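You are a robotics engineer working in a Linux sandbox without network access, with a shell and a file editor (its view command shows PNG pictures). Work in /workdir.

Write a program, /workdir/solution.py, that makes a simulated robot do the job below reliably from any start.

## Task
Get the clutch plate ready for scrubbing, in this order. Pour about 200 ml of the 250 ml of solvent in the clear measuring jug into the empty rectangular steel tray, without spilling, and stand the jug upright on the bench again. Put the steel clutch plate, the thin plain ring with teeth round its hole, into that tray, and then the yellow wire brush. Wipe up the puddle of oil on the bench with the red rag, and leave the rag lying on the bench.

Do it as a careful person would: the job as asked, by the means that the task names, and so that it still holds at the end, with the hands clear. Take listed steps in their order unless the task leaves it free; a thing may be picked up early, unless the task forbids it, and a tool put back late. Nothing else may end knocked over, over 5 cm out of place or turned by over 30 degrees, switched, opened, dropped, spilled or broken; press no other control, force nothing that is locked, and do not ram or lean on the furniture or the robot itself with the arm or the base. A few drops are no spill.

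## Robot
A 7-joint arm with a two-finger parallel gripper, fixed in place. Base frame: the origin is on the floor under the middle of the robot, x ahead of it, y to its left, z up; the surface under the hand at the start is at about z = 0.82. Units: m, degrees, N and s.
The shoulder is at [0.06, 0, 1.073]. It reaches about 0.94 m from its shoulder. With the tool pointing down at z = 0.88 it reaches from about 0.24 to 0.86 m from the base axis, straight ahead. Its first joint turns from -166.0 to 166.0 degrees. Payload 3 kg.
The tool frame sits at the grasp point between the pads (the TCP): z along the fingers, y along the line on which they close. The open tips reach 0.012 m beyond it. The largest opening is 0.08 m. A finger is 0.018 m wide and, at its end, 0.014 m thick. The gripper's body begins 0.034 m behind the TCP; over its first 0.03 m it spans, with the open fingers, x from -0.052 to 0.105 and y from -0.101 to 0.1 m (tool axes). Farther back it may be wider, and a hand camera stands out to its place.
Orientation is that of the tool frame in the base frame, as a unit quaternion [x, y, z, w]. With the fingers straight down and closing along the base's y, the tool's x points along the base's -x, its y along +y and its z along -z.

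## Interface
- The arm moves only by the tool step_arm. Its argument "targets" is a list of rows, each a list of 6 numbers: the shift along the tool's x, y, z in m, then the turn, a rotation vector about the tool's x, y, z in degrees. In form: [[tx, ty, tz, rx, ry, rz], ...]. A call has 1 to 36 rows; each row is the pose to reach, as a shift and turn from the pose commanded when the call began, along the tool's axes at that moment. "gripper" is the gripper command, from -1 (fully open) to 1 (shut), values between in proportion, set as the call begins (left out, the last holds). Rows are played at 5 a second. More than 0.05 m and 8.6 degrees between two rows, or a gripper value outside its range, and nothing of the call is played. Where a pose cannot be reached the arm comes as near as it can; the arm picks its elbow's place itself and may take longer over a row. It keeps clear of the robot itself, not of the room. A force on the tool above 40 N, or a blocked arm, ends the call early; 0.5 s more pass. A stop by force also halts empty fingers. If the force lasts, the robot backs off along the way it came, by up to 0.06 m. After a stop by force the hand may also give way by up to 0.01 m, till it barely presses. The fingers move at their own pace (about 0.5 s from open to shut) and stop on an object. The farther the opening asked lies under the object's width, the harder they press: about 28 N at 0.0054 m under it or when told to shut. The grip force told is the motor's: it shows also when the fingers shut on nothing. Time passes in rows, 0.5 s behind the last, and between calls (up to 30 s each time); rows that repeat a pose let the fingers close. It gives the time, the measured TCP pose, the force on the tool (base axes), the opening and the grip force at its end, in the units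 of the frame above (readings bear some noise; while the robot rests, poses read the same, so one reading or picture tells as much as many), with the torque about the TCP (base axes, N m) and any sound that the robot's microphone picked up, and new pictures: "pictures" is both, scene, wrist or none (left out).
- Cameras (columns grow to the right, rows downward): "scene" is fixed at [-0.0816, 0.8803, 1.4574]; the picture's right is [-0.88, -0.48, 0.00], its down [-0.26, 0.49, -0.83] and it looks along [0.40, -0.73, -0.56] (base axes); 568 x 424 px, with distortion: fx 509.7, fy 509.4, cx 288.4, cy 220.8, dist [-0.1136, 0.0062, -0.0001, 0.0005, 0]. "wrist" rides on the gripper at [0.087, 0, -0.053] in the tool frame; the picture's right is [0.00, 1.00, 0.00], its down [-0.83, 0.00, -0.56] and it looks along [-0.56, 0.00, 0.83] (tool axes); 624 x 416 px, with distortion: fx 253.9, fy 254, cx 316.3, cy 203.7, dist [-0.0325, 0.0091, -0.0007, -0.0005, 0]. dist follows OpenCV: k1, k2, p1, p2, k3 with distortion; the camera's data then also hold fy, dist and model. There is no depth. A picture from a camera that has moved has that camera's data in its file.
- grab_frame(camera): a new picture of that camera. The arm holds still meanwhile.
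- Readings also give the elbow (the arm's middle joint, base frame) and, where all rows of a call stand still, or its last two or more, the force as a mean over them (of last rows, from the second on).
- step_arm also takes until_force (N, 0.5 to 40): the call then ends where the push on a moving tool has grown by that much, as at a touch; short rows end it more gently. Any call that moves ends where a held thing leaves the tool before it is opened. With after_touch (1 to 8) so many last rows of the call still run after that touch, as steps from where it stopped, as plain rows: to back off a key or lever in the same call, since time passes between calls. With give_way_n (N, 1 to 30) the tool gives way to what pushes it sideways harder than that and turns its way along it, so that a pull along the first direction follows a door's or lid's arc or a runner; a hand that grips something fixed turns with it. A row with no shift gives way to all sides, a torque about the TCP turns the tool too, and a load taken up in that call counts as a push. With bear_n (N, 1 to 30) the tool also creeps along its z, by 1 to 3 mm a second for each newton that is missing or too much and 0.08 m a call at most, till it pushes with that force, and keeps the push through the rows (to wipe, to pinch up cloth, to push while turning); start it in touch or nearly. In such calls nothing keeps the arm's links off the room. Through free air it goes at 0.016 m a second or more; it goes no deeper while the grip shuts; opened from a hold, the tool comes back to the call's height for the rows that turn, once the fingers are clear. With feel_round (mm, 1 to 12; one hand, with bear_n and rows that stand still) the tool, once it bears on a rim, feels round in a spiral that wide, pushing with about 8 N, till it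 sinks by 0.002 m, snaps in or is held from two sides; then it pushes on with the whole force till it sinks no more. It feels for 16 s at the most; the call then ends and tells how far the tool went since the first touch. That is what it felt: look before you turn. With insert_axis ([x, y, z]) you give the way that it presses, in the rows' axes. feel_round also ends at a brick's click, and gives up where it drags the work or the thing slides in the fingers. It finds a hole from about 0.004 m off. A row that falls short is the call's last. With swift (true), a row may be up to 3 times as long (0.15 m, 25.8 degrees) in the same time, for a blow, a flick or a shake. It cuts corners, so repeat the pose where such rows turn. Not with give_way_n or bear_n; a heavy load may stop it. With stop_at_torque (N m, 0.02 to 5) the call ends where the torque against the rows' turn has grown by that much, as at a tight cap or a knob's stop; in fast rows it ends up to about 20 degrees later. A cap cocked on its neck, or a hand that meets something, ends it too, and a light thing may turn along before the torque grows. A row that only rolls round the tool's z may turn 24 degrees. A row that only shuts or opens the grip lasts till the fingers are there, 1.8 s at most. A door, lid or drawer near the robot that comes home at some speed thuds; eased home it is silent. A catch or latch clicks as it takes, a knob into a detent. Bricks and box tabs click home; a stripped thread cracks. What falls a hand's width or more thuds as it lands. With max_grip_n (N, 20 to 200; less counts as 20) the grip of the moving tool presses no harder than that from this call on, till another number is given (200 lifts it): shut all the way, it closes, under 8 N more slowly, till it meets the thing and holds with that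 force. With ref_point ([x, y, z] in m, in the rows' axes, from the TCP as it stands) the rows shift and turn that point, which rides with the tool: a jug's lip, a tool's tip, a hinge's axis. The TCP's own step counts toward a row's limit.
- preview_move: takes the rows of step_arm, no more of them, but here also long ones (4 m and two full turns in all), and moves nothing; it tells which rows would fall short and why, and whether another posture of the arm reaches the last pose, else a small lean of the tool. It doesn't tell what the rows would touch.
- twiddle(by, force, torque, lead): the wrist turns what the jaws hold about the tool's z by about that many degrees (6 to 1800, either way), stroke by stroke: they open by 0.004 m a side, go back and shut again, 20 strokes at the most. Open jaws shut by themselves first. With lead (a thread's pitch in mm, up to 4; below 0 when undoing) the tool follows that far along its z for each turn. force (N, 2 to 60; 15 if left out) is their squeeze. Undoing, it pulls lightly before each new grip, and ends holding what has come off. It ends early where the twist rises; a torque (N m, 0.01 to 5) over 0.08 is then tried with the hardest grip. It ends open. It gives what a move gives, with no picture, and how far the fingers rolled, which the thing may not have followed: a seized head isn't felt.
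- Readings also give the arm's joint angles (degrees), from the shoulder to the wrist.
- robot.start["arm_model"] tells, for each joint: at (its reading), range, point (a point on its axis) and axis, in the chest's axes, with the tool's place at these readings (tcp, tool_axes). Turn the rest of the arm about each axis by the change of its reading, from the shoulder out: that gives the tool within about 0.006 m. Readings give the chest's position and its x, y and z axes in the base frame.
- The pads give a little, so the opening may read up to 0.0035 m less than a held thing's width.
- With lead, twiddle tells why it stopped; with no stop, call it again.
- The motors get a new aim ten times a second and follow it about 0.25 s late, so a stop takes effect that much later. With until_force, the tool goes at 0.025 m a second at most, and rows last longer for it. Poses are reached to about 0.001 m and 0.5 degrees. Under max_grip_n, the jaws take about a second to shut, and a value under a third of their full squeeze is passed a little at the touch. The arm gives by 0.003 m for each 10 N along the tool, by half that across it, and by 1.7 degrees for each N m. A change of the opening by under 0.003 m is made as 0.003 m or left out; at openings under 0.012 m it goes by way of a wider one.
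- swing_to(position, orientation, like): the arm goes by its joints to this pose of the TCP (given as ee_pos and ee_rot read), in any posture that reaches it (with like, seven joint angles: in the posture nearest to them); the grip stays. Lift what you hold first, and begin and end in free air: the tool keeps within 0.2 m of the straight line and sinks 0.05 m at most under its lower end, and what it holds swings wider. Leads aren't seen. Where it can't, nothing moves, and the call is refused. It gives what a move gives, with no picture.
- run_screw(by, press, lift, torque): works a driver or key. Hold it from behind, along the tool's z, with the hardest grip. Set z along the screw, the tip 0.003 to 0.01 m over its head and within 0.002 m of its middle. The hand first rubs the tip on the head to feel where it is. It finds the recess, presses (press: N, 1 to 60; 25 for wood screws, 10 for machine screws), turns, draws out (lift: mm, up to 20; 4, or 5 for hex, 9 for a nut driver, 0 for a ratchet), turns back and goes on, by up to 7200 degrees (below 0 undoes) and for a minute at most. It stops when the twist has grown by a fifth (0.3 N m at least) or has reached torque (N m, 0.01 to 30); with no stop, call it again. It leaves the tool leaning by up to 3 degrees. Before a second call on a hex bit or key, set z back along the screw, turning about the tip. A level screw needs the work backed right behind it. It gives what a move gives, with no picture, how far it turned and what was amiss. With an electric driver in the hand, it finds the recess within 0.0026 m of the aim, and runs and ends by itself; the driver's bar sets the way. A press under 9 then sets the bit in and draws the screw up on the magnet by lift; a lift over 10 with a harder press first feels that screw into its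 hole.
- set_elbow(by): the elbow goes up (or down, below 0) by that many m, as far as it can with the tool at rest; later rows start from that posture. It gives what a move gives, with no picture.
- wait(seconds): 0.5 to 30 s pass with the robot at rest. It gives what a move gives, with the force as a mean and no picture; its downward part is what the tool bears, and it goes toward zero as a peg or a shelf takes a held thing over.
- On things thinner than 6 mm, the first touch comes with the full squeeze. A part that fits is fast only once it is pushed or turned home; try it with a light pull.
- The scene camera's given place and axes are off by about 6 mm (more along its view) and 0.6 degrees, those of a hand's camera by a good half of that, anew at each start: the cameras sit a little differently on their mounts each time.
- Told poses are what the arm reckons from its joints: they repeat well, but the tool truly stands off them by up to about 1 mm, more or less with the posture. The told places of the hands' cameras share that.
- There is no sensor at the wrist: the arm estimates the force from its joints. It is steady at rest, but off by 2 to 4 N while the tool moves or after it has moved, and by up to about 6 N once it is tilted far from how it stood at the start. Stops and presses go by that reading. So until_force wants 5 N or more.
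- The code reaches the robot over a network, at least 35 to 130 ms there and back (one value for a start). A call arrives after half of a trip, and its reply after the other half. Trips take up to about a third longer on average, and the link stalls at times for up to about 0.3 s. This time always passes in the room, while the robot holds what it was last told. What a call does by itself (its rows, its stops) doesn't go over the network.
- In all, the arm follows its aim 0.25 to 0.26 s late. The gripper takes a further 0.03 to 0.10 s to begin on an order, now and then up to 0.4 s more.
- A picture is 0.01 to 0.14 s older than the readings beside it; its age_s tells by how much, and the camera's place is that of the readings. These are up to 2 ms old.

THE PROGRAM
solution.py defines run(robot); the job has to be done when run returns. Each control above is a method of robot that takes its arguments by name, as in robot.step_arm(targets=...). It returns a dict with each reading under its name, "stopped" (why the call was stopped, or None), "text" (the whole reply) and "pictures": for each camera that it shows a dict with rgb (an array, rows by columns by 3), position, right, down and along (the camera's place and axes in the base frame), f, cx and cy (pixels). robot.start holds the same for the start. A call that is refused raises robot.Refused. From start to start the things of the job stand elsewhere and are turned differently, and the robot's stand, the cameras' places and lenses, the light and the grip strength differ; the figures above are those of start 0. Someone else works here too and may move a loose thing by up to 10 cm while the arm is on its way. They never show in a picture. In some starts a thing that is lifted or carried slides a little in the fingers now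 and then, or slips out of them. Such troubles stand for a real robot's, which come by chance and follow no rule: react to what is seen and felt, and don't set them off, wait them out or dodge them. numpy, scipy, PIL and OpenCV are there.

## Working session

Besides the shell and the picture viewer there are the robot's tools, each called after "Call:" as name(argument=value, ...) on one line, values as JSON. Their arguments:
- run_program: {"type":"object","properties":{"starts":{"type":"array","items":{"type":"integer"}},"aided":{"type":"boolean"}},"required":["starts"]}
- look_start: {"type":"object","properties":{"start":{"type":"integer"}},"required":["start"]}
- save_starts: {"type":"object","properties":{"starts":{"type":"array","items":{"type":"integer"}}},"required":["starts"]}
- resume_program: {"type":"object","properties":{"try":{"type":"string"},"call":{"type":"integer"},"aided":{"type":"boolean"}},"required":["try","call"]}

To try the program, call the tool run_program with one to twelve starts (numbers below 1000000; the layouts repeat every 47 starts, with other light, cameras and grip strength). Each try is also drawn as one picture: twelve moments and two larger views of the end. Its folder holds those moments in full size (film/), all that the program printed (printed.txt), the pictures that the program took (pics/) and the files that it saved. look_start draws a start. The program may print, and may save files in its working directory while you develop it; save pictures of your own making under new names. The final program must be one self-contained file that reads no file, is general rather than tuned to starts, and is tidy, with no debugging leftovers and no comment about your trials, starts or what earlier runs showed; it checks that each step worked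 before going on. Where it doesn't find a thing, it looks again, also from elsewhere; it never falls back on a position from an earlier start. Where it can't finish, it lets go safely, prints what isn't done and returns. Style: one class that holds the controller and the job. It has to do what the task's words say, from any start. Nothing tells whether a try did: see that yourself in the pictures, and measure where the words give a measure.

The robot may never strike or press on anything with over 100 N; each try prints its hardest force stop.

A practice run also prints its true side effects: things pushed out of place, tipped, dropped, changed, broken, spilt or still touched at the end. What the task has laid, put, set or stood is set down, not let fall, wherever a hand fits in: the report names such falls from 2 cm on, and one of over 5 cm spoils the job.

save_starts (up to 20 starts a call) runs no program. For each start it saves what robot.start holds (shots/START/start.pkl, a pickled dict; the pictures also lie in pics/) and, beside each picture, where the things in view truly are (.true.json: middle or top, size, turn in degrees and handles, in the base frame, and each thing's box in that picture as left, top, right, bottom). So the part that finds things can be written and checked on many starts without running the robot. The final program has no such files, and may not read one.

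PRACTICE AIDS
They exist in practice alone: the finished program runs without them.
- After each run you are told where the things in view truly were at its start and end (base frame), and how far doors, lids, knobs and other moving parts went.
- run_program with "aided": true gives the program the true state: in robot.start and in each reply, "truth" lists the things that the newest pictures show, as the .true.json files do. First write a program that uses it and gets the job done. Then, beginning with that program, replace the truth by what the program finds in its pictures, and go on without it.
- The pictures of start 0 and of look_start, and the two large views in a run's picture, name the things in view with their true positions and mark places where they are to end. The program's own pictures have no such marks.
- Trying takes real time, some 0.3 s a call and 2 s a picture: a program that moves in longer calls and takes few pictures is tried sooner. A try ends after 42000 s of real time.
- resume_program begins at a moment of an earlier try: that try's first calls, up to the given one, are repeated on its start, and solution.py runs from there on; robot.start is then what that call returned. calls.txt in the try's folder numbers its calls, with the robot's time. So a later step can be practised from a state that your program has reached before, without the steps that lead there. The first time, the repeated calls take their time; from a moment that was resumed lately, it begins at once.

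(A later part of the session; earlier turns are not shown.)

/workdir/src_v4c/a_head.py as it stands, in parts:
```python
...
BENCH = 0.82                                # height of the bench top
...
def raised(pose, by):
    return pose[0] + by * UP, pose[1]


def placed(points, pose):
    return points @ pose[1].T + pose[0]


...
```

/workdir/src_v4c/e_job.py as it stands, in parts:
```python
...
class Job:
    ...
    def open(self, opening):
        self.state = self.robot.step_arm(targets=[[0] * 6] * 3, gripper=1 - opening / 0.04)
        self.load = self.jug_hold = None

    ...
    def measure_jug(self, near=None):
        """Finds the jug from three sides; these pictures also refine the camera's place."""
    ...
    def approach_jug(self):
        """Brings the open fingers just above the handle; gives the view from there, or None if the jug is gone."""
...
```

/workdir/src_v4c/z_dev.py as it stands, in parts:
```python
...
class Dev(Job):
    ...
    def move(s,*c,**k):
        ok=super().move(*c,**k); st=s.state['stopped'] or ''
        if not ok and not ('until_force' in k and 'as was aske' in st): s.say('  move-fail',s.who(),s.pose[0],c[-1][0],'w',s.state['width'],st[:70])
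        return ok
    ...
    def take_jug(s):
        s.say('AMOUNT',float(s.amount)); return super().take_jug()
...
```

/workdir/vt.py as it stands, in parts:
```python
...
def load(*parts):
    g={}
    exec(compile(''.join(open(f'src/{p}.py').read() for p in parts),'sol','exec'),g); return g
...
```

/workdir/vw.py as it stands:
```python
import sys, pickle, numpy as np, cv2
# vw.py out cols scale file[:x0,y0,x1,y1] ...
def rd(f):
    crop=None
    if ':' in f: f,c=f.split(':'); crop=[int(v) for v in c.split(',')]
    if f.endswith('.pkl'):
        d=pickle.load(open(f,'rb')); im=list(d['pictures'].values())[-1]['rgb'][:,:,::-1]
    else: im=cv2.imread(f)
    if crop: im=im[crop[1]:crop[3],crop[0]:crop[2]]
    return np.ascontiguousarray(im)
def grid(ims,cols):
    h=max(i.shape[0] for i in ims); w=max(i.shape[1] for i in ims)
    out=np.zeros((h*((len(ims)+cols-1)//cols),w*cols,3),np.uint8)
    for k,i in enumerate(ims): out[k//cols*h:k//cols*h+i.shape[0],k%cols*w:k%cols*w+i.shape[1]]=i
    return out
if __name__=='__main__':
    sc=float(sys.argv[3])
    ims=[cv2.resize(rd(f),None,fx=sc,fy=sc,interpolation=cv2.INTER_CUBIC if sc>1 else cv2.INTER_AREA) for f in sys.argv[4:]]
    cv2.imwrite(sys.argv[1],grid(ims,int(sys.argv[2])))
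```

Call:
run_program(starts=[1025,1026,1027,1028,1029,1030,1031,1032,1033,1034,1035,1036])

```text
start 1025: the program ran to its end; ended at 361 s after 250 calls; force stops 0; side effects: none; picture: runs/036_start1025/film.png
truly, at the start (base frame, m): measuring jug middle [0.343, 0.435, 0.892], turned 135.0 degrees; wash tray middle [0.622, 0.325, 0.847], turned 135.0 degrees; workbench top top [0.628, 0.373, 0.82], turned -45.0 degrees; steel clutch plate middle [0.647, -0.071, 0.821], turned -101.0 degrees; yellow wire brush middle [0.301, 0.307, 0.826], turned -36.0 degrees; red rag middle [0.841, 0.177, 0.823], its own corners [[0.868, 0.014, 0.821], [0.998, 0.192, 0.821], [0.813, 0.338, 0.821], [0.677, 0.158, 0.821]], 99% lying open
truly, at the end (base frame, m): measuring jug middle [0.275, 0.562, 0.892], turned -19.0 degrees; wash tray middle [0.622, 0.325, 0.847], turned 135.0 degrees; workbench top top [0.628, 0.373, 0.82], turned -45.0 degrees; yellow wire brush middle [0.62, 0.329, 0.831], turned -45.0 degrees; red rag middle [0.808, 0.11, 0.829], its own corners [[0.708, 0.039, 0.821], [0.89, 0.137, 0.821], [0.758, 0.179, 0.821], [0.727, 0.12, 0.821]], 38% lying open; clutch hub middle [0.706, 0.451, 0.837], turned 45.0 degrees; oil dish middle [0.847, 0.395, 0.838], turned 45.0 degrees
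The jug stands again, with about 42 ml left in it.
The job is done.

start 1026: the program ran to its end; ended at 429 s after 301 calls; force stops 0; side effects: none; picture: runs/036_start1026/film.png
truly, at the start (base frame, m): measuring jug middle [0.227, 0.473, 0.892], turned -50.0 degrees; wash tray middle [0.587, 0.431, 0.847], turned 135.0 degrees; workbench top top [0.593, 0.479, 0.82], turned -45.0 degrees; steel clutch plate middle [0.426, 0.188, 0.821], turned 167.0 degrees; yellow wire brush middle [0.304, 0.303, 0.826], turned -93.0 degrees; red rag middle [0.806, 0.283, 0.823], its own corners [[0.833, 0.12, 0.821], [0.963, 0.298, 0.821], [0.778, 0.444, 0.821], [0.642, 0.264, 0.821]], 99% lying open
truly, at the end (base frame, m): measuring jug middle [0.216, 0.536, 0.892], turned -15.0 degrees; wash tray middle [0.587, 0.431, 0.847], turned 135.0 degrees; workbench top top [0.593, 0.479, 0.82], turned -45.0 degrees; yellow wire brush middle [0.585, 0.433, 0.831], turned -46.0 degrees; red rag middle [0.742, 0.249, 0.827], its own corners [[0.75, 0.126, 0.821], [0.743, 0.315, 0.821], [0.65, 0.317, 0.821], [0.637, 0.2, 0.821]], 49% lying open; clutch hub middle [0.67, 0.557, 0.837], turned 45.0 degrees; oil dish middle [0.812, 0.5, 0.838], turned 45.0 degrees
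The jug stands again, with about 58 ml left in it.
The job is done.

start 1027: the program ran to its end; ended at 343 s after 234 calls; force stops 0; side effects: none; picture: runs/036_start1027/film.png
truly, at the start (base frame, m): measuring jug middle [0.383, 0.279, 0.892], turned 168.0 degrees; wash tray middle [0.728, 0.29, 0.847], turned 135.0 degrees; workbench top top [0.734, 0.338, 0.82], turned -45.0 degrees; steel clutch plate middle [0.725, -0.038, 0.821], turned 116.0 degrees; yellow wire brush middle [0.552, 0.08, 0.826], turned -51.0 degrees; red rag middle [0.948, 0.142, 0.823], its own corners [[0.975, -0.021, 0.821], [1.104, 0.157, 0.821], [0.919, 0.302, 0.821], [0.783, 0.122, 0.821]], 99% lying open; friction disc middle [0.521, 0.508, 0.828], turned 71.0 degrees; friction disc middle [0.52, 0.51, 0.825], turned 58.0 degrees; friction disc middle [0.518, 0.511, 0.822], turned 45.0 degrees
truly, at the end (base frame, m): measuring jug middle [0.394, 0.272, 0.892], turned -49.0 degrees; wash tray middle [0.728, 0.29, 0.847], turned 135.0 degrees; workbench top top [0.734, 0.338, 0.82], turned -45.0 degrees; yellow wire brush middle [0.726, 0.292, 0.831], turned -46.0 degrees; red rag middle [0.851, -0.028, 0.829], its own corners [[0.728, -0.011, 0.821], [0.901, -0.068, 0.821], [0.892, 0.077, 0.821], [0.812, 0.025, 0.821]], 35% lying open; clutch hub middle [0.812, 0.416, 0.837], turned 45.0 degrees; oil dish middle [0.953, 0.359, 0.838], turned 45.0 degrees
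The jug stands again, with about 52 ml left in it.
The job is done.

start 1028: the program ran to its end; ended at 311 s after 205 calls; force stops 0; side effects: none; picture: runs/036_start1028/film.png
truly, at the start (base frame, m): measuring jug middle [0.378, 0.085, 0.892], turned 71.0 degrees; wash tray middle [0.57, -0.26, 0.847], turned 90.0 degrees; workbench top top [0.608, -0.23, 0.82], turned -90.0 degrees; steel clutch plate middle [0.323, -0.472, 0.821], turned 46.0 degrees; yellow wire brush middle [0.305, -0.211, 0.826], turned -168.0 degrees; red rag middle [0.62, -0.52, 0.823], its own corners [[0.524, -0.654, 0.821], [0.741, -0.62, 0.821], [0.714, -0.386, 0.821], [0.49, -0.417, 0.821]], 99% lying open
truly, at the end (base frame, m): measuring jug middle [0.427, 0.094, 0.892], turned -73.0 degrees; wash tray middle [0.57, -0.26, 0.847], turned 90.0 degrees; workbench top top [0.608, -0.23, 0.82], turned -90.0 degrees; yellow wire brush middle [0.569, -0.258, 0.83], turned -91.0 degrees; red rag middle [0.568, -0.503, 0.828], its own corners [[0.579, -0.64, 0.821], [0.644, -0.481, 0.821], [0.535, -0.392, 0.821], [0.478, -0.469, 0.821]], 44% lying open; clutch hub middle [0.718, -0.23, 0.837], turned 0.0 degrees; oil dish middle [0.778, -0.37, 0.838], turned 0.0 degrees
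The jug stands again, with about 42 ml left in it.
The job is done.

start 1029: the program ran to its end; ended at 315 s after 205 calls; force stops 0; side effects: none; picture: runs/036_start1029/film.png
truly, at the start (base frame, m): measuring jug middle [0.485, 0.322, 0.892], turned -16.0 degrees; wash tray middle [0.62, -0.16, 0.847], turned 90.0 degrees; workbench top top [0.658, -0.13, 0.82], turned -90.0 degrees; steel clutch plate middle [0.354, -0.415, 0.821], turned -10.0 degrees; yellow wire brush middle [0.386, -0.071, 0.826], turned 49.0 degrees; red rag middle [0.67, -0.42, 0.823], its own corners [[0.574, -0.554, 0.821], [0.791, -0.52, 0.821], [0.764, -0.286, 0.821], [0.54, -0.317, 0.821]], 99% lying open
truly, at the end (base frame, m): measuring jug middle [0.475, 0.318, 0.892], turned -51.0 degrees; wash tray middle [0.62, -0.16, 0.847], turned 90.0 degrees; workbench top top [0.658, -0.13, 0.82], turned -90.0 degrees; yellow wire brush middle [0.618, -0.161, 0.83], turned 91.0 degrees; red rag middle [0.585, -0.432, 0.828], its own corners [[0.489, -0.477, 0.821], [0.645, -0.463, 0.821], [0.575, -0.315, 0.821], [0.474, -0.405, 0.821]], 50% lying open; clutch hub middle [0.768, -0.13, 0.837], turned 0.0 degrees; oil dish middle [0.828, -0.27, 0.838], turned 0.0 degrees
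truly, parts that move: degreaser spray trigger turns from 0 (shut) to 20 (open) degrees: -0 at the start, -0 to -0 on the way, -0 at the end
The jug stands again, with about 46 ml left in it.
The job is done.

start 1030: the program ran to its end; ended at 310 s after 211 calls; force stops 0; side effects: none; picture: runs/036_start1030/film.png
truly, at the start (base frame, m): measuring jug middle [0.088, 0.414, 0.892], turned -46.0 degrees; wash tray middle [0.587, 0.29, 0.847], turned 135.0 degrees; workbench top top [0.593, 0.338, 0.82], turned -45.0 degrees; steel clutch plate middle [0.499, -0.021, 0.821], turned 58.0 degrees; yellow wire brush middle [0.35, 0.122, 0.825], turned 46.0 degrees; red rag middle [0.806, 0.142, 0.823], its own corners [[0.833, -0.022, 0.821], [0.963, 0.157, 0.821], [0.778, 0.302, 0.821], [0.642, 0.122, 0.821]], 99% lying open
truly, at the end (base frame, m): measuring jug middle [0.096, 0.443, 0.892], turned -3.0 degrees; wash tray middle [0.587, 0.29, 0.847], turned 135.0 degrees; workbench top top [0.593, 0.338, 0.82], turned -45.0 degrees; yellow wire brush middle [0.589, 0.288, 0.831], turned 135.0 degrees; red rag middle [0.763, 0.071, 0.83], its own corners [[0.803, -0.004, 0.821], [0.785, 0.149, 0.821], [0.663, 0.137, 0.821], [0.654, 0.034, 0.821]], 43% lying open; clutch hub middle [0.67, 0.416, 0.837], turned 45.0 degrees; oil dish middle [0.812, 0.359, 0.838], turned 45.0 degrees
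The jug stands again, with about 58 ml left in it.
The job is done.

start 1031: the program ran to its end; ended at 436 s after 323 calls; force stops 0; side effects: spilled 16 ml or g; something was spilt; picture: runs/036_start1031/film.png
truly, at the start (base frame, m): measuring jug middle [0.14, 0.436, 0.892], turned -65.0 degrees; wash tray middle [0.552, 0.325, 0.847], turned 135.0 degrees; workbench top top [0.557, 0.373, 0.82], turned -45.0 degrees; steel clutch plate middle [0.577, -0.089, 0.821], turned -73.0 degrees; yellow wire brush middle [0.446, 0.094, 0.826], turned -33.0 degrees; red rag middle [0.771, 0.177, 0.823], its own corners [[0.798, 0.014, 0.821], [0.927, 0.192, 0.821], [0.743, 0.338, 0.821], [0.606, 0.158, 0.821]], 99% lying open
truly, at the end (base frame, m): measuring jug middle [0.141, 0.459, 0.892], turned -8.0 degrees; wash tray middle [0.552, 0.325, 0.847], turned 135.0 degrees; workbench top top [0.557, 0.373, 0.82], turned -45.0 degrees; yellow wire brush middle [0.547, 0.326, 0.831], turned -46.0 degrees; red rag middle [0.729, 0.13, 0.831], its own corners [[0.653, 0.044, 0.821], [0.826, 0.138, 0.821], [0.693, 0.217, 0.821], [0.634, 0.12, 0.821]], 37% lying open; clutch hub middle [0.635, 0.451, 0.837], turned 45.0 degrees; oil dish middle [0.776, 0.395, 0.838], turned 45.0 degrees
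The jug stands again, with about 59 ml left in it.
The job is done.

start 1032: the program ran to its end; ended at 337 s after 225 calls; force stops 0; side effects: none; picture: runs/036_start1032/film.png
truly, at the start (base frame, m): measuring jug middle [0.155, 0.488, 0.892], turned 86.0 degrees; wash tray middle [0.622, 0.325, 0.847], turned 135.0 degrees; workbench top top [0.628, 0.373, 0.82], turned -45.0 degrees; steel clutch plate middle [0.494, 0.063, 0.821], turned 30.0 degrees; yellow wire brush middle [0.269, 0.392, 0.826], turned 39.0 degrees; red rag middle [0.841, 0.177, 0.823], its own corners [[0.868, 0.014, 0.821], [0.998, 0.192, 0.821], [0.813, 0.338, 0.821], [0.677, 0.158, 0.821]], 99% lying open; friction disc middle [0.415, 0.544, 0.828], turned 71.0 degrees; friction disc middle [0.414, 0.545, 0.825], turned 58.0 degrees; friction disc middle [0.412, 0.547, 0.822], turned 45.0 degrees
truly, at the end (base frame, m): measuring jug middle [0.093, 0.565, 0.892], turned -2.0 degrees; wash tray middle [0.622, 0.325, 0.847], turned 135.0 degrees; workbench top top [0.628, 0.373, 0.82], turned -45.0 degrees; yellow wire brush middle [0.621, 0.325, 0.831], turned 134.0 degrees; red rag middle [0.792, 0.104, 0.828], its own corners [[0.759, 0.021, 0.821], [0.874, 0.153, 0.821], [0.687, 0.184, 0.821], [0.688, 0.073, 0.821]], 48% lying open; clutch hub middle [0.706, 0.451, 0.837], turned 45.0 degrees; oil dish middle [0.847, 0.395, 0.838], turned 45.0 degrees
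truly, parts that move: degreaser spray trigger turns from 0 (shut) to 20 (open) degrees: -0 at the start, -0 to -0 on the way, -0 at the end
The jug stands again, with about 61 ml left in it.
The job is done.

start 1033: the program ran to its end; ended at 355 s after 229 calls; force stops 0; side effects: none; picture: runs/036_start1033/film.png
truly, at the start (base frame, m): measuring jug middle [0.351, 0.57, 0.892], turned -133.0 degrees; wash tray middle [0.728, 0.29, 0.847], turned 135.0 degrees; workbench top top [0.734, 0.338, 0.82], turned -45.0 degrees; steel clutch plate middle [0.817, -0.016, 0.821], turned 177.0 degrees; yellow wire brush middle [0.374, 0.253, 0.826], turned -12.0 degrees; red rag middle [0.948, 0.142, 0.823], its own corners [[0.975, -0.021, 0.821], [1.104, 0.157, 0.821], [0.919, 0.302, 0.821], [0.783, 0.122, 0.821]], 99% lying open
truly, at the end (base frame, m): measuring jug middle [0.371, 0.574, 0.892], turned -27.0 degrees; wash tray middle [0.728, 0.29, 0.847], turned 135.0 degrees; workbench top top [0.734, 0.338, 0.82], turned -45.0 degrees; yellow wire brush middle [0.726, 0.291, 0.83], turned -45.0 degrees; red rag middle [0.865, 0.009, 0.829], its own corners [[0.731, 0.02, 0.821], [0.922, -0.036, 0.821], [0.919, 0.102, 0.821], [0.805, 0.053, 0.821]], 38% lying open; clutch hub middle [0.812, 0.416, 0.837], turned 45.0 degrees; oil dish middle [0.953, 0.359, 0.838], turned 45.0 degrees
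truly, parts that move: degreaser spray trigger turns from 0 (shut) to 20 (open) degrees: -0 at the start, -0 to -0 on the way, -0 at the end
The jug stands again, with about 58 ml left in it.
The job is done.

start 1034: the program ran to its end; ended at 299 s after 209 calls; force stops 0; side effects: none; picture: runs/036_start1034/film.png
truly, at the start (base frame, m): measuring jug middle [0.179, 0.419, 0.892], turned -11.0 degrees; wash tray middle [0.587, 0.29, 0.847], turned 135.0 degrees; workbench top top [0.593, 0.338, 0.82], turned -45.0 degrees; steel clutch plate middle [0.653, -0.045, 0.821], turned -7.0 degrees; yellow wire brush middle [0.303, 0.163, 0.826], turned -91.0 degrees; red rag middle [0.806, 0.142, 0.823], its own corners [[0.833, -0.022, 0.821], [0.963, 0.157, 0.821], [0.778, 0.302, 0.821], [0.642, 0.122, 0.821]], 99% lying open
truly, at the end (base frame, m): measuring jug middle [0.177, 0.412, 0.892], turned -14.0 degrees; wash tray middle [0.587, 0.29, 0.847], turned 135.0 degrees; workbench top top [0.593, 0.338, 0.82], turned -45.0 degrees; yellow wire brush middle [0.585, 0.292, 0.831], turned -45.0 degrees; red rag middle [0.756, 0.076, 0.828], its own corners [[0.737, -0.041, 0.821], [0.85, 0.111, 0.821], [0.663, 0.153, 0.821], [0.659, 0.05, 0.821]], 46% lying open; clutch hub middle [0.67, 0.416, 0.837], turned 45.0 degrees; oil dish middle [0.812, 0.359, 0.838], turned 45.0 degrees
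The jug stands again, with about 52 ml left in it.
The job is done.

start 1035: the program ran to its end; ended at 406 s after 282 calls; force stops 0; side effects: none; picture: runs/036_start1035/film.png
truly, at the start (base frame, m): measuring jug middle [0.35, 0.374, 0.892], turned -47.0 degrees; wash tray middle [0.658, 0.29, 0.847], turned 135.0 degrees; workbench top top [0.663, 0.338, 0.82], turned -45.0 degrees; steel clutch plate middle [0.625, -0.095, 0.821], turned -40.0 degrees; yellow wire brush middle [0.287, 0.293, 0.826], turned 142.0 degrees; red rag middle [0.877, 0.142, 0.823], its own corners [[0.904, -0.022, 0.821], [1.033, 0.157, 0.821], [0.849, 0.302, 0.821], [0.712, 0.122, 0.821]], 99% lying open; friction disc middle [0.451, 0.508, 0.828], turned 71.0 degrees; friction disc middle [0.449, 0.51, 0.825], turned 58.0 degrees
truly, at the end (base frame, m): measuring jug middle [0.309, 0.565, 0.892], turned -22.0 degrees; wash tray middle [0.658, 0.29, 0.847], turned 135.0 degrees; workbench top top [0.663, 0.338, 0.82], turned -45.0 degrees; yellow wire brush middle [0.659, 0.289, 0.831], turned 135.0 degrees; red rag middle [0.836, 0.038, 0.831], its own corners [[0.758, -0.052, 0.821], [0.906, -0.009, 0.821], [0.828, 0.157, 0.821], [0.754, 0.081, 0.821]], 43% lying open; clutch hub middle [0.741, 0.416, 0.837], turned 45.0 degrees; oil dish middle [0.883, 0.359, 0.838], turned 45.0 degrees
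The jug stands again, with about 47 ml left in it.
The job is done.

start 1036: the program ran to its end; ended at 320 s after 199 calls; force stops 0; side effects: none; picture: runs/036_start1036/film.png
truly, at the start (base frame, m): measuring jug middle [0.477, 0.247, 0.892], turned 156.0 degrees; wash tray middle [0.67, -0.16, 0.847], turned 90.0 degrees; workbench top top [0.708, -0.13, 0.82], turned -90.0 degrees; steel clutch plate middle [0.419, -0.517, 0.821], turned 98.0 degrees; yellow wire brush middle [0.451, -0.081, 0.826], turned 114.0 degrees; red rag middle [0.72, -0.42, 0.823], its own corners [[0.624, -0.554, 0.821], [0.841, -0.52, 0.821], [0.814, -0.286, 0.821], [0.59, -0.317, 0.821]], 99% lying open
truly, at the end (base frame, m): measuring jug middle [0.498, 0.231, 0.892], turned -61.0 degrees; wash tray middle [0.67, -0.16, 0.847], turned 90.0 degrees; workbench top top [0.708, -0.13, 0.82], turned -90.0 degrees; yellow wire brush middle [0.67, -0.159, 0.831], turned -90.0 degrees; red rag middle [0.672, -0.416, 0.829], its own corners [[0.584, -0.499, 0.821], [0.718, -0.41, 0.821], [0.633, -0.299, 0.825], [0.558, -0.38, 0.821]], 55% lying open; clutch hub middle [0.818, -0.13, 0.837], turned 0.0 degrees; oil dish middle [0.878, -0.27, 0.838], turned 0.0 degrees
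The jug stands again, with about 47 ml left in it.
The job is done.
```

```bash
cd /workdir; cat > seq.py <<'E'
import glob,json,sys,numpy as np
for s in sys.argv[2:]:
    seq=[]
    for n,f in enumerate(sorted(glob.glob(f'runs/{sys.argv[1]}_start{s}/pics/*wrist.json'))):
        d=json.load(open(f)); p=np.array(d['position']); a=np.array(d['along']); h=p+a*(0.82-p[2])/a[2]
        seq.append('S' if p[2]>1.28 else '%d:%.0f,%.0f^%.0f'%(n,100*h[0],100*h[1],100*(p[2]-.82)))
    print(s,len(seq),' '.join(seq[9:]))
E
python3 seq.py 036 1031; python3 - <<'E'
import glob,cv2
from vw import grid
fs=sorted(glob.glob('runs/036_start1031/pics/*wrist.png')); ims=[]
for k in range(10,26):
    im=cv2.resize(cv2.imread(fs[k]),None,fx=.6,fy=.6,interpolation=cv2.INTER_AREA); cv2.putText(im,f'{k} {fs[k][-13:-10]}',(5,22),0,.7,(255,255,255),2); ims.append(im)
cv2.imwrite('tmp/a.png',grid(ims,4))
E
sed -n '46,110p' runs/036_start1031/calls.txt | awk '{printf "%s:%s:%s ", $1,$2,substr($4,1,4)}'
```

```text
1031 57 9:55,33^29 10:13,46^27 11:14,42^22 12:16,40^17 13:14,45^25 14:26,42^39 15:22,42^36 16:29,39^36 17:55,33^29 18:25,36^27 19:25,33^22 20:24,30^17 21:25,35^25 22:63,25^33 23:65,23^35 24:67,20^35 25:68,19^35 26:68,18^34 27:62,25^33 28:7,47^26 29:12,46^27 30:16,46^22 31:55,33^29 32:58,-9^29 33:62,-11^18 34:55,33^29 35:55,33^29 36:55,33^29 37:49,21^29 38:47,23^18 39:45,21^29 40:47,25^18 41:45,22^29 42:31,28^29 43:33,31^18 44:55,33^29 45:45,10^29 46:42,11^18 47:55,33^29 S S S S S 53:50,17^29 54:77,18^29 55:75,11^29 56:49,17^23
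46:60.9:step 47:61.0:grab 48:62.2:step 49:62.3:grab 50:67.3:step 51:69.2:step 52:69.3:grab 53:72.5:step 54:72.5:grab 55:72.7:prev 56:72.7:prev 57:76.0:step 58:77.6:step 59:78.4:step 60:78.4:prev 61:79.6:step 62:81.7:swin 63:81.7:prev 64:82.8:step 65:82.9:grab 66:83.0:prev 67:84.2:step 68:87.1:swin 69:87.1:prev 70:88.3:step 71:88.3:grab 72:88.4:prev 73:89.6:step 74:94.4:swin 75:94.4:prev 76:95.6:step 77:95.6:grab 78:97.3:prev 79:98.4:step 80:101.0:swin 81:101.1:prev 82:102.5:step 83:102.5:grab 84:104.0:step 85:104.0:prev 86:107.4:step 87:107.4:grab 88:108.8:step 89:108.8:grab 90:113.8:step 91:115.8:step 92:115.8:grab 93:119.0:step 94:119.1:grab 95:119.2:prev 96:119.3:prev 97:120.6:step 98:128.3:step 99:128.4:grab 100:130.8:step 101:130.8:grab 102:137.5:step 103:137.5:grab 104:140.6:step 105:140.6:grab 106:143.4:step 107:147.0:wait 108:147.0:grab 109:150.8:step 110:150.9:grab 
```

View /workdir/tmp/a.png

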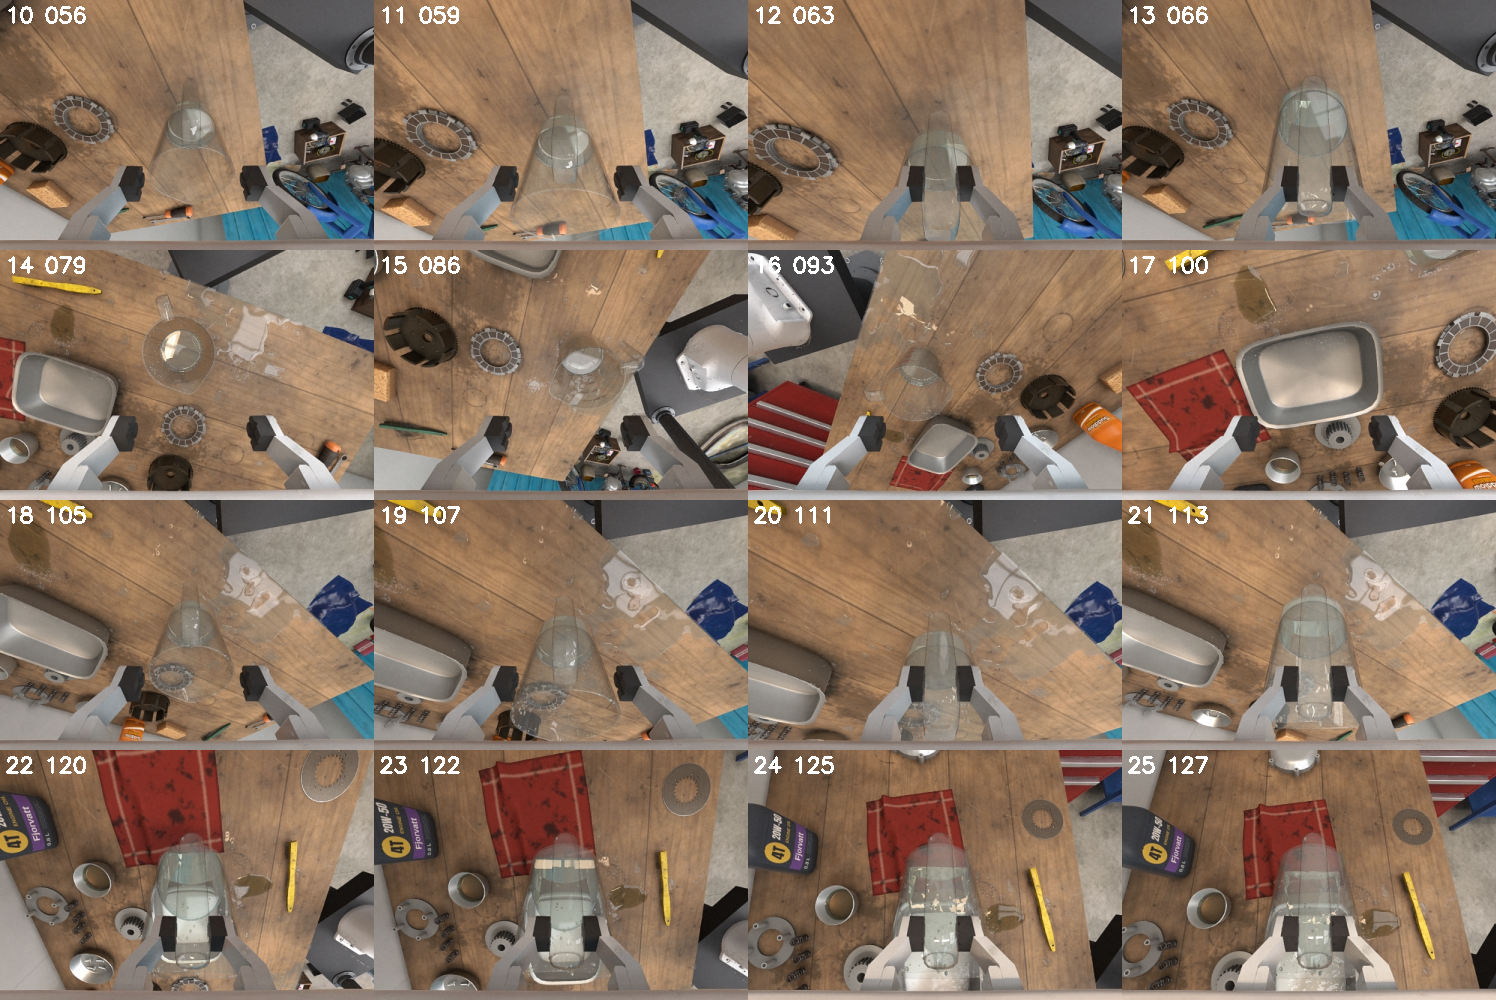

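```bash
cd /workdir; cat > ends.py <<'E'
import glob,cv2,sys
from vw import grid
ims=[]
for d in sorted(glob.glob(f'runs/{sys.argv[1]}_start*')):
    im=cv2.imread(sorted(glob.glob(d+'/pics/*wrist.png'))[-1]); im=cv2.resize(im,None,fx=.8,fy=.8,interpolation=cv2.INTER_AREA); cv2.putText(im,d.split('start')[1],(5,22),0,.8,(255,255,255),2); ims.append(im)
cv2.imwrite('tmp/a.png',grid(ims,3))
E
python3 ends.py 036; python3 seq.py 036 1025 1026 1027 1028 1029 1030 1032 1033 1034 1035 1036 | cut -d' ' -f1,2 | tr '\n' ';'
```

```text
1025 46;1026 52;1027 40;1028 39;1029 39;1030 39;1032 41;1033 40;1034 39;1035 46;1036 39;
```

View /workdir/tmp/a.png

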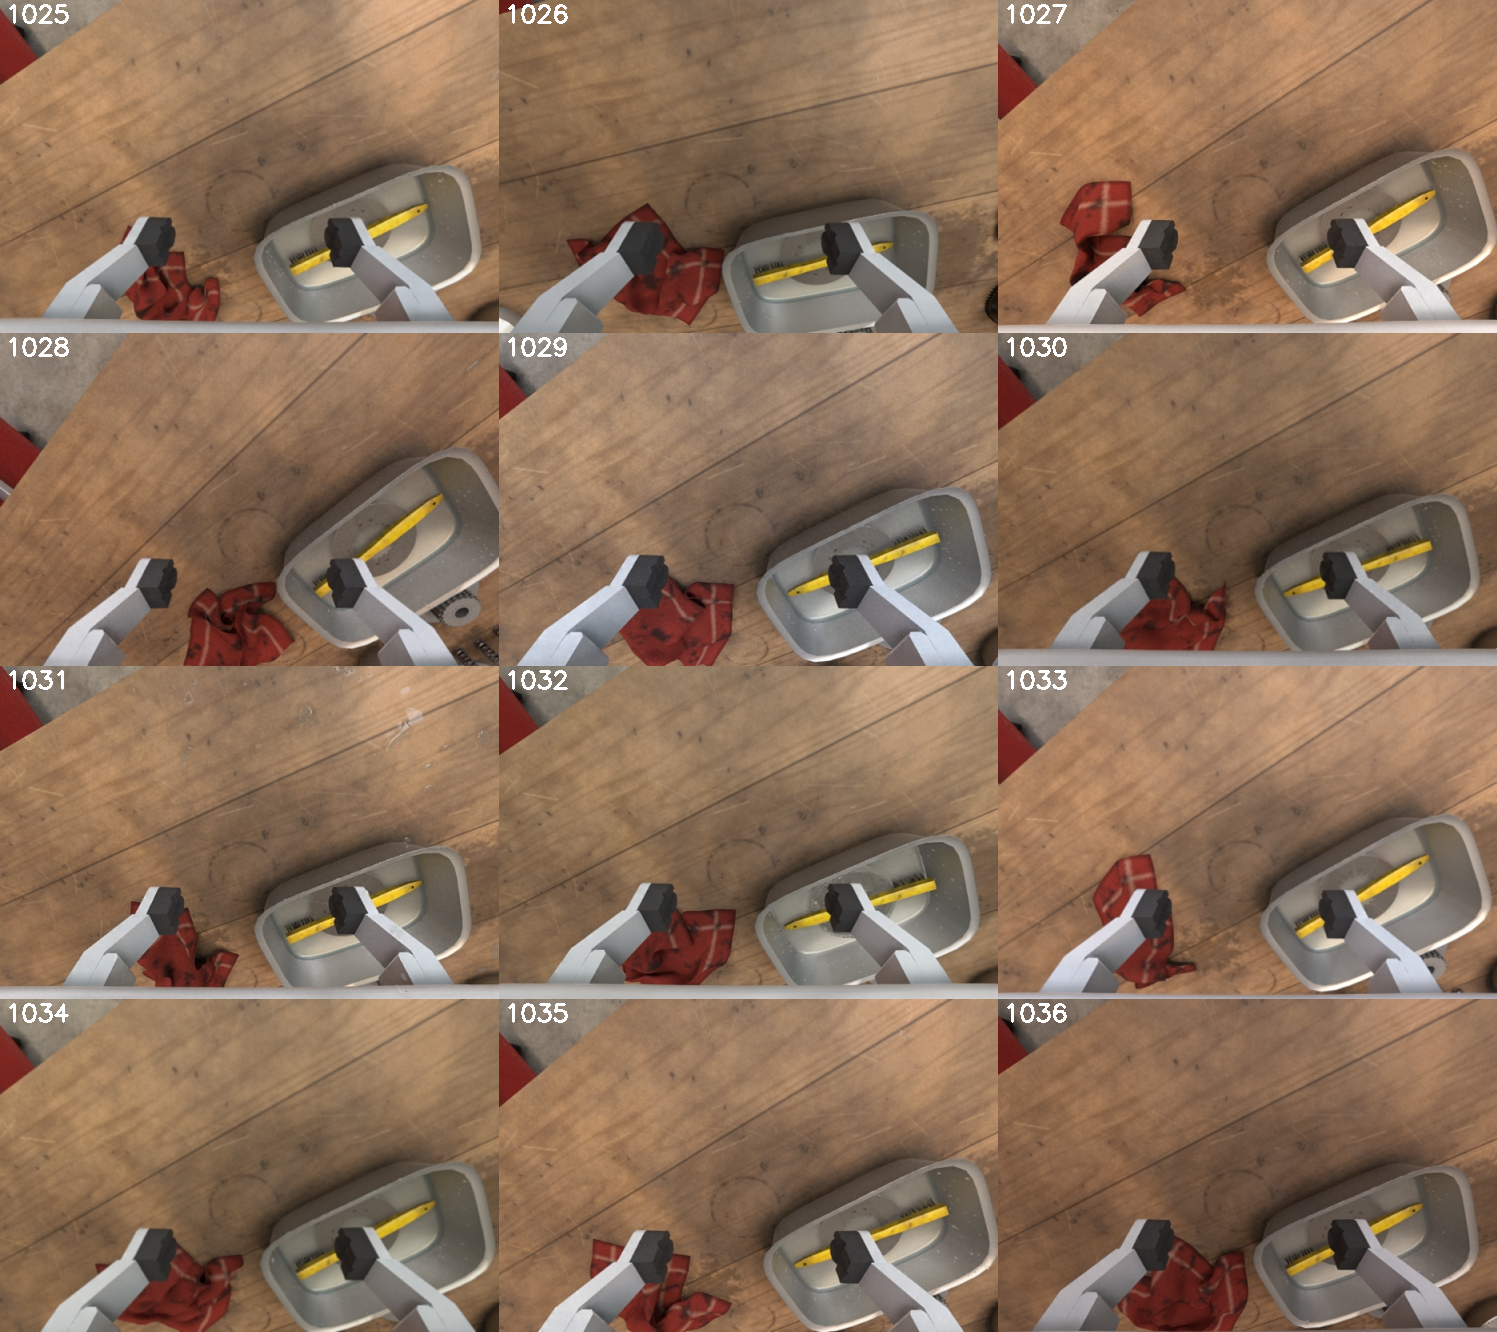

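```bash
cd /workdir; cat > tmp/x8.py <<'E'
CL={(0.18,0.42):.015,(0.35,0.37):.025,(0.48,0.25):.035,(0.16,0.37):.015,(0.39,0.2):.025,(0.35,0.12):.035,(0.14,0.44):.025,(0.38,0.09):.02}
class X(Dev):
    def run(s):
        s.measure_jug(); c=next(t['centre'] for e in s.log for t in e['truth'] if t['name']=='measuring jug')
        cl=CL[min(CL,key=lambda k:np.hypot(k[0]-c[0],k[1]-c[1]))]
        for _ in range(3):
            if s.approach_jug(): break
            s.measure_jug(s.jug.place)
        ok=s.take_jug()
        if s.jug_hold is None: print('lost'); return
        now=placed(s.load,s.pose)[:,2].min()-BENCH
        s.move(raised(s.pose,cl-now),speed=.05); s.robot.wait(seconds=1.5)
        print('clear',cl,'was',round(now,3),'sag',round(np.degrees(np.arcsin(s.jug_hold[1][2,0]))))
        s.open(.07); s.robot.wait(seconds=3); s.move(raised(s.pose,.1))
Dev=X
E
./mk.sh src/z_dev.py tmp/x8.py
```

```text
(no output)
```

Call:
run_program(starts=[0,1,2,3,6,11,44,41], aided=true)

```text
start 0: the program ran to its end; ended at 79 s after 56 calls; force stops 0; side effects: none; picture: runs/037_start0/film.png
truly, at the start (base frame, m): measuring jug middle [0.179, 0.419, 0.892], turned -11.0 degrees; wash tray middle [0.587, 0.29, 0.847], turned 135.0 degrees; workbench top top [0.593, 0.338, 0.82], turned -45.0 degrees; steel clutch plate middle [0.653, -0.045, 0.821], turned -7.0 degrees; yellow wire brush middle [0.303, 0.163, 0.826], turned -91.0 degrees; red rag middle [0.806, 0.142, 0.823], its own corners [[0.833, -0.022, 0.821], [0.963, 0.157, 0.821], [0.778, 0.302, 0.821], [0.642, 0.122, 0.821]], 99% lying open; friction disc middle [0.38, 0.508, 0.828], turned 71.0 degrees; friction disc middle [0.378, 0.51, 0.825], turned 58.0 degrees;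 friction disc middle [0.377, 0.511, 0.822], turned 45.0 degrees
truly, at the end (base frame, m): measuring jug middle [0.279, 0.394, 0.892], turned -104.0 degrees; wash tray middle [0.587, 0.29, 0.847], turned 135.0 degrees; workbench top top [0.593, 0.338, 0.82], turned -45.0 degrees; yellow wire brush middle [0.303, 0.163, 0.826], turned -91.0 degrees; red rag middle [0.806, 0.142, 0.823], its own corners [[0.833, -0.022, 0.821], [0.963, 0.157, 0.821], [0.778, 0.302, 0.821], [0.642, 0.122, 0.821]], 99% lying open; friction disc middle [0.38, 0.508, 0.828], turned 71.0 degrees; friction disc middle [0.378, 0.51, 0.825], turned 58.0 degrees; friction disc middle [0.377, 0.511, 0.822], turned 45.0 degrees; clutch basket middle [0.483, 0.631, 0.84], turned 45.0 degrees
clear 0.015 was 0.028 sag 27

start 1: the program ran to its end; ended at 76 s after 56 calls; force stops 0; side effects: none; picture: runs/037_start1/film.png
truly, at the start (base frame, m): measuring jug middle [0.349, 0.374, 0.892], turned -47.0 degrees; wash tray middle [0.658, 0.29, 0.847], turned 135.0 degrees; workbench top top [0.663, 0.338, 0.82], turned -45.0 degrees; steel clutch plate middle [0.625, -0.095, 0.821], turned -40.0 degrees; yellow wire brush middle [0.287, 0.293, 0.826], turned 142.0 degrees; red rag middle [0.877, 0.142, 0.823], its own corners [[0.904, -0.021, 0.821], [1.033, 0.157, 0.821], [0.849, 0.302, 0.821], [0.712, 0.122, 0.821]], 99% lying open
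truly, at the end (base frame, m): measuring jug middle [0.39, 0.335, 0.892], turned -43.0 degrees; wash tray middle [0.658, 0.29, 0.847], turned 135.0 degrees; workbench top top [0.663, 0.338, 0.82], turned -45.0 degrees; steel clutch plate middle [0.625, -0.095, 0.821], turned -40.0 degrees; yellow wire brush middle [0.287, 0.293, 0.826], turned 142.0 degrees; red rag middle [0.877, 0.142, 0.823], its own corners [[0.904, -0.021, 0.821], [1.033, 0.157, 0.821], [0.849, 0.302, 0.821], [0.712, 0.122, 0.821]], 99% lying open; friction disc middle [0.45, 0.508, 0.828], turned 71.0 degrees; friction disc middle [0.449, 0.51, 0.825], turned 58.0 degrees; friction disc middle [0.448, 0.511, 0.822], turned 45.0 degrees; clutch basket middle [0.554, 0.631, 0.84], turned 45.0 degrees; clutch hub middle [0.741, 0.416, 0.837], turned 45.0 degrees
clear 0.025 was 0.041 sag 19

start 2: the program ran to its end; ended at 69 s after 50 calls; force stops 0; side effects: something was spilt; picture: runs/037_start2/film.png
truly, at the start (base frame, m): measuring jug middle [0.477, 0.247, 0.892], turned 156.0 degrees; wash tray middle [0.67, -0.16, 0.847], turned 90.0 degrees; workbench top top [0.708, -0.13, 0.82], turned -90.0 degrees; steel clutch plate middle [0.419, -0.517, 0.821], turned 98.0 degrees; yellow wire brush middle [0.451, -0.081, 0.826], turned 114.0 degrees; red rag middle [0.72, -0.42, 0.823], its own corners [[0.624, -0.554, 0.821], [0.841, -0.52, 0.821], [0.814, -0.286, 0.821], [0.59, -0.317, 0.821]], 99% lying open
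truly, at the end (base frame, m): measuring jug middle [0.451, 0.241, 0.892], turned -96.0 degrees; wash tray middle [0.67, -0.16, 0.847], turned 90.0 degrees; workbench top top [0.708, -0.13, 0.82], turned -90.0 degrees; steel clutch plate middle [0.419, -0.517, 0.821], turned 98.0 degrees; yellow wire brush middle [0.451, -0.081, 0.826], turned 114.0 degrees; red rag middle [0.72, -0.42, 0.823], its own corners [[0.624, -0.554, 0.821], [0.841, -0.52, 0.821], [0.814, -0.286, 0.821], [0.59, -0.317, 0.821]], 99% lying open; friction disc middle [0.678, 0.141, 0.828], turned 26.0 degrees; friction disc middle [0.678, 0.143, 0.825], turned 13.0 degrees; friction disc middle [0.678, 0.145, 0.822], turned 0.0 degrees
clear 0.035 was 0.072 sag 3

start 3: the program ran to its end; ended at 76 s after 56 calls; force stops 0; side effects: none; picture: runs/037_start3/film.png
truly, at the start (base frame, m): measuring jug middle [0.159, 0.374, 0.892], turned -4.0 degrees; wash tray middle [0.587, 0.29, 0.847], turned 135.0 degrees; workbench top top [0.593, 0.338, 0.82], turned -45.0 degrees; steel clutch plate middle [0.737, -0.115, 0.821], turned 2.0 degrees; yellow wire brush middle [0.376, 0.141, 0.826], turned 59.0 degrees; red rag middle [0.806, 0.142, 0.823], its own corners [[0.833, -0.022, 0.821], [0.963, 0.157, 0.821], [0.778, 0.302, 0.821], [0.642, 0.122, 0.821]], 99% lying open
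truly, at the end (base frame, m): measuring jug middle [0.165, 0.376, 0.892], turned 2.0 degrees; wash tray middle [0.587, 0.29, 0.847], turned 135.0 degrees; workbench top top [0.593, 0.338, 0.82], turned -45.0 degrees; steel clutch plate middle [0.737, -0.115, 0.821], turned 2.0 degrees; yellow wire brush middle [0.376, 0.141, 0.826], turned 59.0 degrees; red rag middle [0.806, 0.142, 0.823], its own corners [[0.833, -0.022, 0.821], [0.963, 0.157, 0.821], [0.778, 0.302, 0.821], [0.642, 0.122, 0.821]], 99% lying open; friction disc middle [0.38, 0.508, 0.828], turned 71.0 degrees; friction disc middle [0.378, 0.51, 0.825], turned 58.0 degrees; friction disc middle [0.377, 0.511, 0.822], turned 45.0 degrees; clutch basket middle [0.483, 0.631, 0.84], turned 45.0 degrees
clear 0.015 was 0.079 sag 0

start 6: the program ran to its end; ended at 68 s after 50 calls; force stops 1, the hardest at 40 N; side effects: none; picture: runs/037_start6/film.png
truly, at the start (base frame, m): measuring jug middle [0.39, 0.198, 0.892], turned 145.0 degrees; wash tray middle [0.573, -0.167, 0.847], turned -3.0 degrees; workbench top top [0.658, -0.23, 0.82], turned -90.0 degrees; steel clutch plate middle [0.427, -0.487, 0.821], turned 36.0 degrees; yellow wire brush middle [0.293, -0.199, 0.826], turned -94.0 degrees; red rag middle [0.67, -0.52, 0.823], its own corners [[0.574, -0.654, 0.821], [0.791, -0.62, 0.821], [0.764, -0.386, 0.821], [0.54, -0.417, 0.821]], 99% lying open
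truly, at the end (base frame, m): measuring jug middle [0.376, 0.204, 0.892], turned 137.0 degrees; wash tray middle [0.573, -0.167, 0.847], turned -3.0 degrees; workbench top top [0.658, -0.23, 0.82], turned -90.0 degrees; steel clutch plate middle [0.427, -0.487, 0.821], turned 36.0 degrees; yellow wire brush middle [0.293, -0.199, 0.826], turned -94.0 degrees; red rag middle [0.67, -0.52, 0.823], its own corners [[0.574, -0.654, 0.821], [0.791, -0.62, 0.821], [0.764, -0.386, 0.821], [0.54, -0.417, 0.821]], 99% lying open; friction disc middle [0.628, 0.041, 0.828], turned 26.0 degrees; friction disc middle [0.628, 0.043, 0.825], turned 13.0 degrees; friction disc middle [0.628, 0.045, 0.822], turned 0.0 degrees; cross screwdriver middle [0.638, 0.47, 0.835], turned 3.0 degrees
clear 0.025 was 0.07 sag 4

start 11: the program ran to its end; ended at 70 s after 53 calls; force stops 0; side effects: spilled 20 ml or g; something was spilt; picture: runs/037_start11/film.png
truly, at the start (base frame, m): measuring jug middle [0.352, 0.117, 0.892], turned 101.0 degrees; wash tray middle [0.62, -0.26, 0.847], turned 90.0 degrees; workbench top top [0.658, -0.23, 0.82], turned -90.0 degrees; steel clutch plate middle [0.375, -0.659, 0.821], turned 175.0 degrees; yellow wire brush middle [0.382, -0.132, 0.826], turned -75.0 degrees; red rag middle [0.67, -0.52, 0.823], its own corners [[0.574, -0.654, 0.821], [0.791, -0.62, 0.821], [0.764, -0.386, 0.821], [0.54, -0.417, 0.821]], 99% lying open
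truly, at the end (base frame, m): measuring jug middle [0.331, 0.208, 0.892], turned 98.0 degrees; wash tray middle [0.62, -0.26, 0.847], turned 90.0 degrees; workbench top top [0.658, -0.23, 0.82], turned -90.0 degrees; steel clutch plate middle [0.375, -0.659, 0.821], turned 175.0 degrees; yellow wire brush middle [0.382, -0.132, 0.826], turned -75.0 degrees; red rag middle [0.67, -0.52, 0.823], its own corners [[0.574, -0.654, 0.821], [0.791, -0.62, 0.821], [0.764, -0.386, 0.821], [0.54, -0.417, 0.821]], 99% lying open; friction disc middle [0.628, 0.041, 0.828], turned 26.0 degrees; friction disc middle [0.628, 0.043, 0.825], turned 13.0 degrees; friction disc middle [0.628, 0.045, 0.822], turned 0.0 degrees
clear 0.035 was 0.039 sag 20

start 44: the program ran to its end; ended at 75 s after 56 calls; force stops 0; side effects: none; picture: runs/037_start44/film.png
truly, at the start (base frame, m): measuring jug middle [0.14, 0.436, 0.892], turned -65.0 degrees; wash tray middle [0.552, 0.325, 0.847], turned 135.0 degrees; workbench top top [0.557, 0.373, 0.82], turned -45.0 degrees; steel clutch plate middle [0.577, -0.089, 0.821], turned -73.0 degrees; yellow wire brush middle [0.446, 0.094, 0.826], turned -33.0 degrees; red rag middle [0.771, 0.177, 0.823], its own corners [[0.798, 0.014, 0.821], [0.927, 0.192, 0.821], [0.743, 0.338, 0.821], [0.606, 0.157, 0.821]], 99% lying open
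truly, at the end (base frame, m): measuring jug middle [0.146, 0.433, 0.892], turned -60.0 degrees; wash tray middle [0.552, 0.325, 0.847], turned 135.0 degrees; workbench top top [0.557, 0.373, 0.82], turned -45.0 degrees; steel clutch plate middle [0.577, -0.089, 0.821], turned -73.0 degrees; yellow wire brush middle [0.446, 0.094, 0.826], turned -33.0 degrees; red rag middle [0.771, 0.177, 0.823], its own corners [[0.798, 0.014, 0.821], [0.927, 0.192, 0.821], [0.743, 0.338, 0.821], [0.606, 0.157, 0.821]], 99% lying open; friction disc middle [0.344, 0.544, 0.828], turned 71.0 degrees; friction disc middle [0.343, 0.545, 0.825], turned 58.0 degrees; friction disc middle [0.342, 0.547, 0.822], turned 45.0 degrees
clear 0.025 was 0.079 sag 0

start 41: the program ran to its end; ended at 82 s after 53 calls; force stops 0; side effects: something was spilt; picture: runs/037_start41/film.png
truly, at the start (base frame, m): measuring jug middle [0.378, 0.085, 0.892], turned 71.0 degrees; wash tray middle [0.57, -0.26, 0.847], turned 90.0 degrees; workbench top top [0.608, -0.23, 0.82], turned -90.0 degrees; steel clutch plate middle [0.323, -0.472, 0.821], turned 46.0 degrees; yellow wire brush middle [0.305, -0.211, 0.826], turned -168.0 degrees; red rag middle [0.62, -0.52, 0.823], its own corners [[0.524, -0.654, 0.821], [0.741, -0.62, 0.821], [0.714, -0.386, 0.821], [0.49, -0.417, 0.821]], 99% lying open
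truly, at the end (base frame, m): measuring jug middle [0.369, 0.089, 0.892], turned 33.0 degrees; wash tray middle [0.57, -0.26, 0.847], turned 90.0 degrees; workbench top top [0.608, -0.23, 0.82], turned -90.0 degrees; steel clutch plate middle [0.323, -0.472, 0.821], turned 46.0 degrees; yellow wire brush middle [0.305, -0.211, 0.826], turned -168.0 degrees; red rag middle [0.62, -0.52, 0.823], its own corners [[0.524, -0.654, 0.821], [0.741, -0.62, 0.821], [0.714, -0.386, 0.821], [0.49, -0.417, 0.821]], 99% lying open; friction disc middle [0.578, 0.041, 0.828], turned 26.0 degrees; friction disc middle [0.578, 0.043, 0.825], turned 13.0 degrees; friction disc middle [0.578, 0.045, 0.822], turned 0.0 degrees; clutch basket middle [0.738, 0.055, 0.84], turned 0.0 degrees
clear 0.02 was 0.071 sag 3
```

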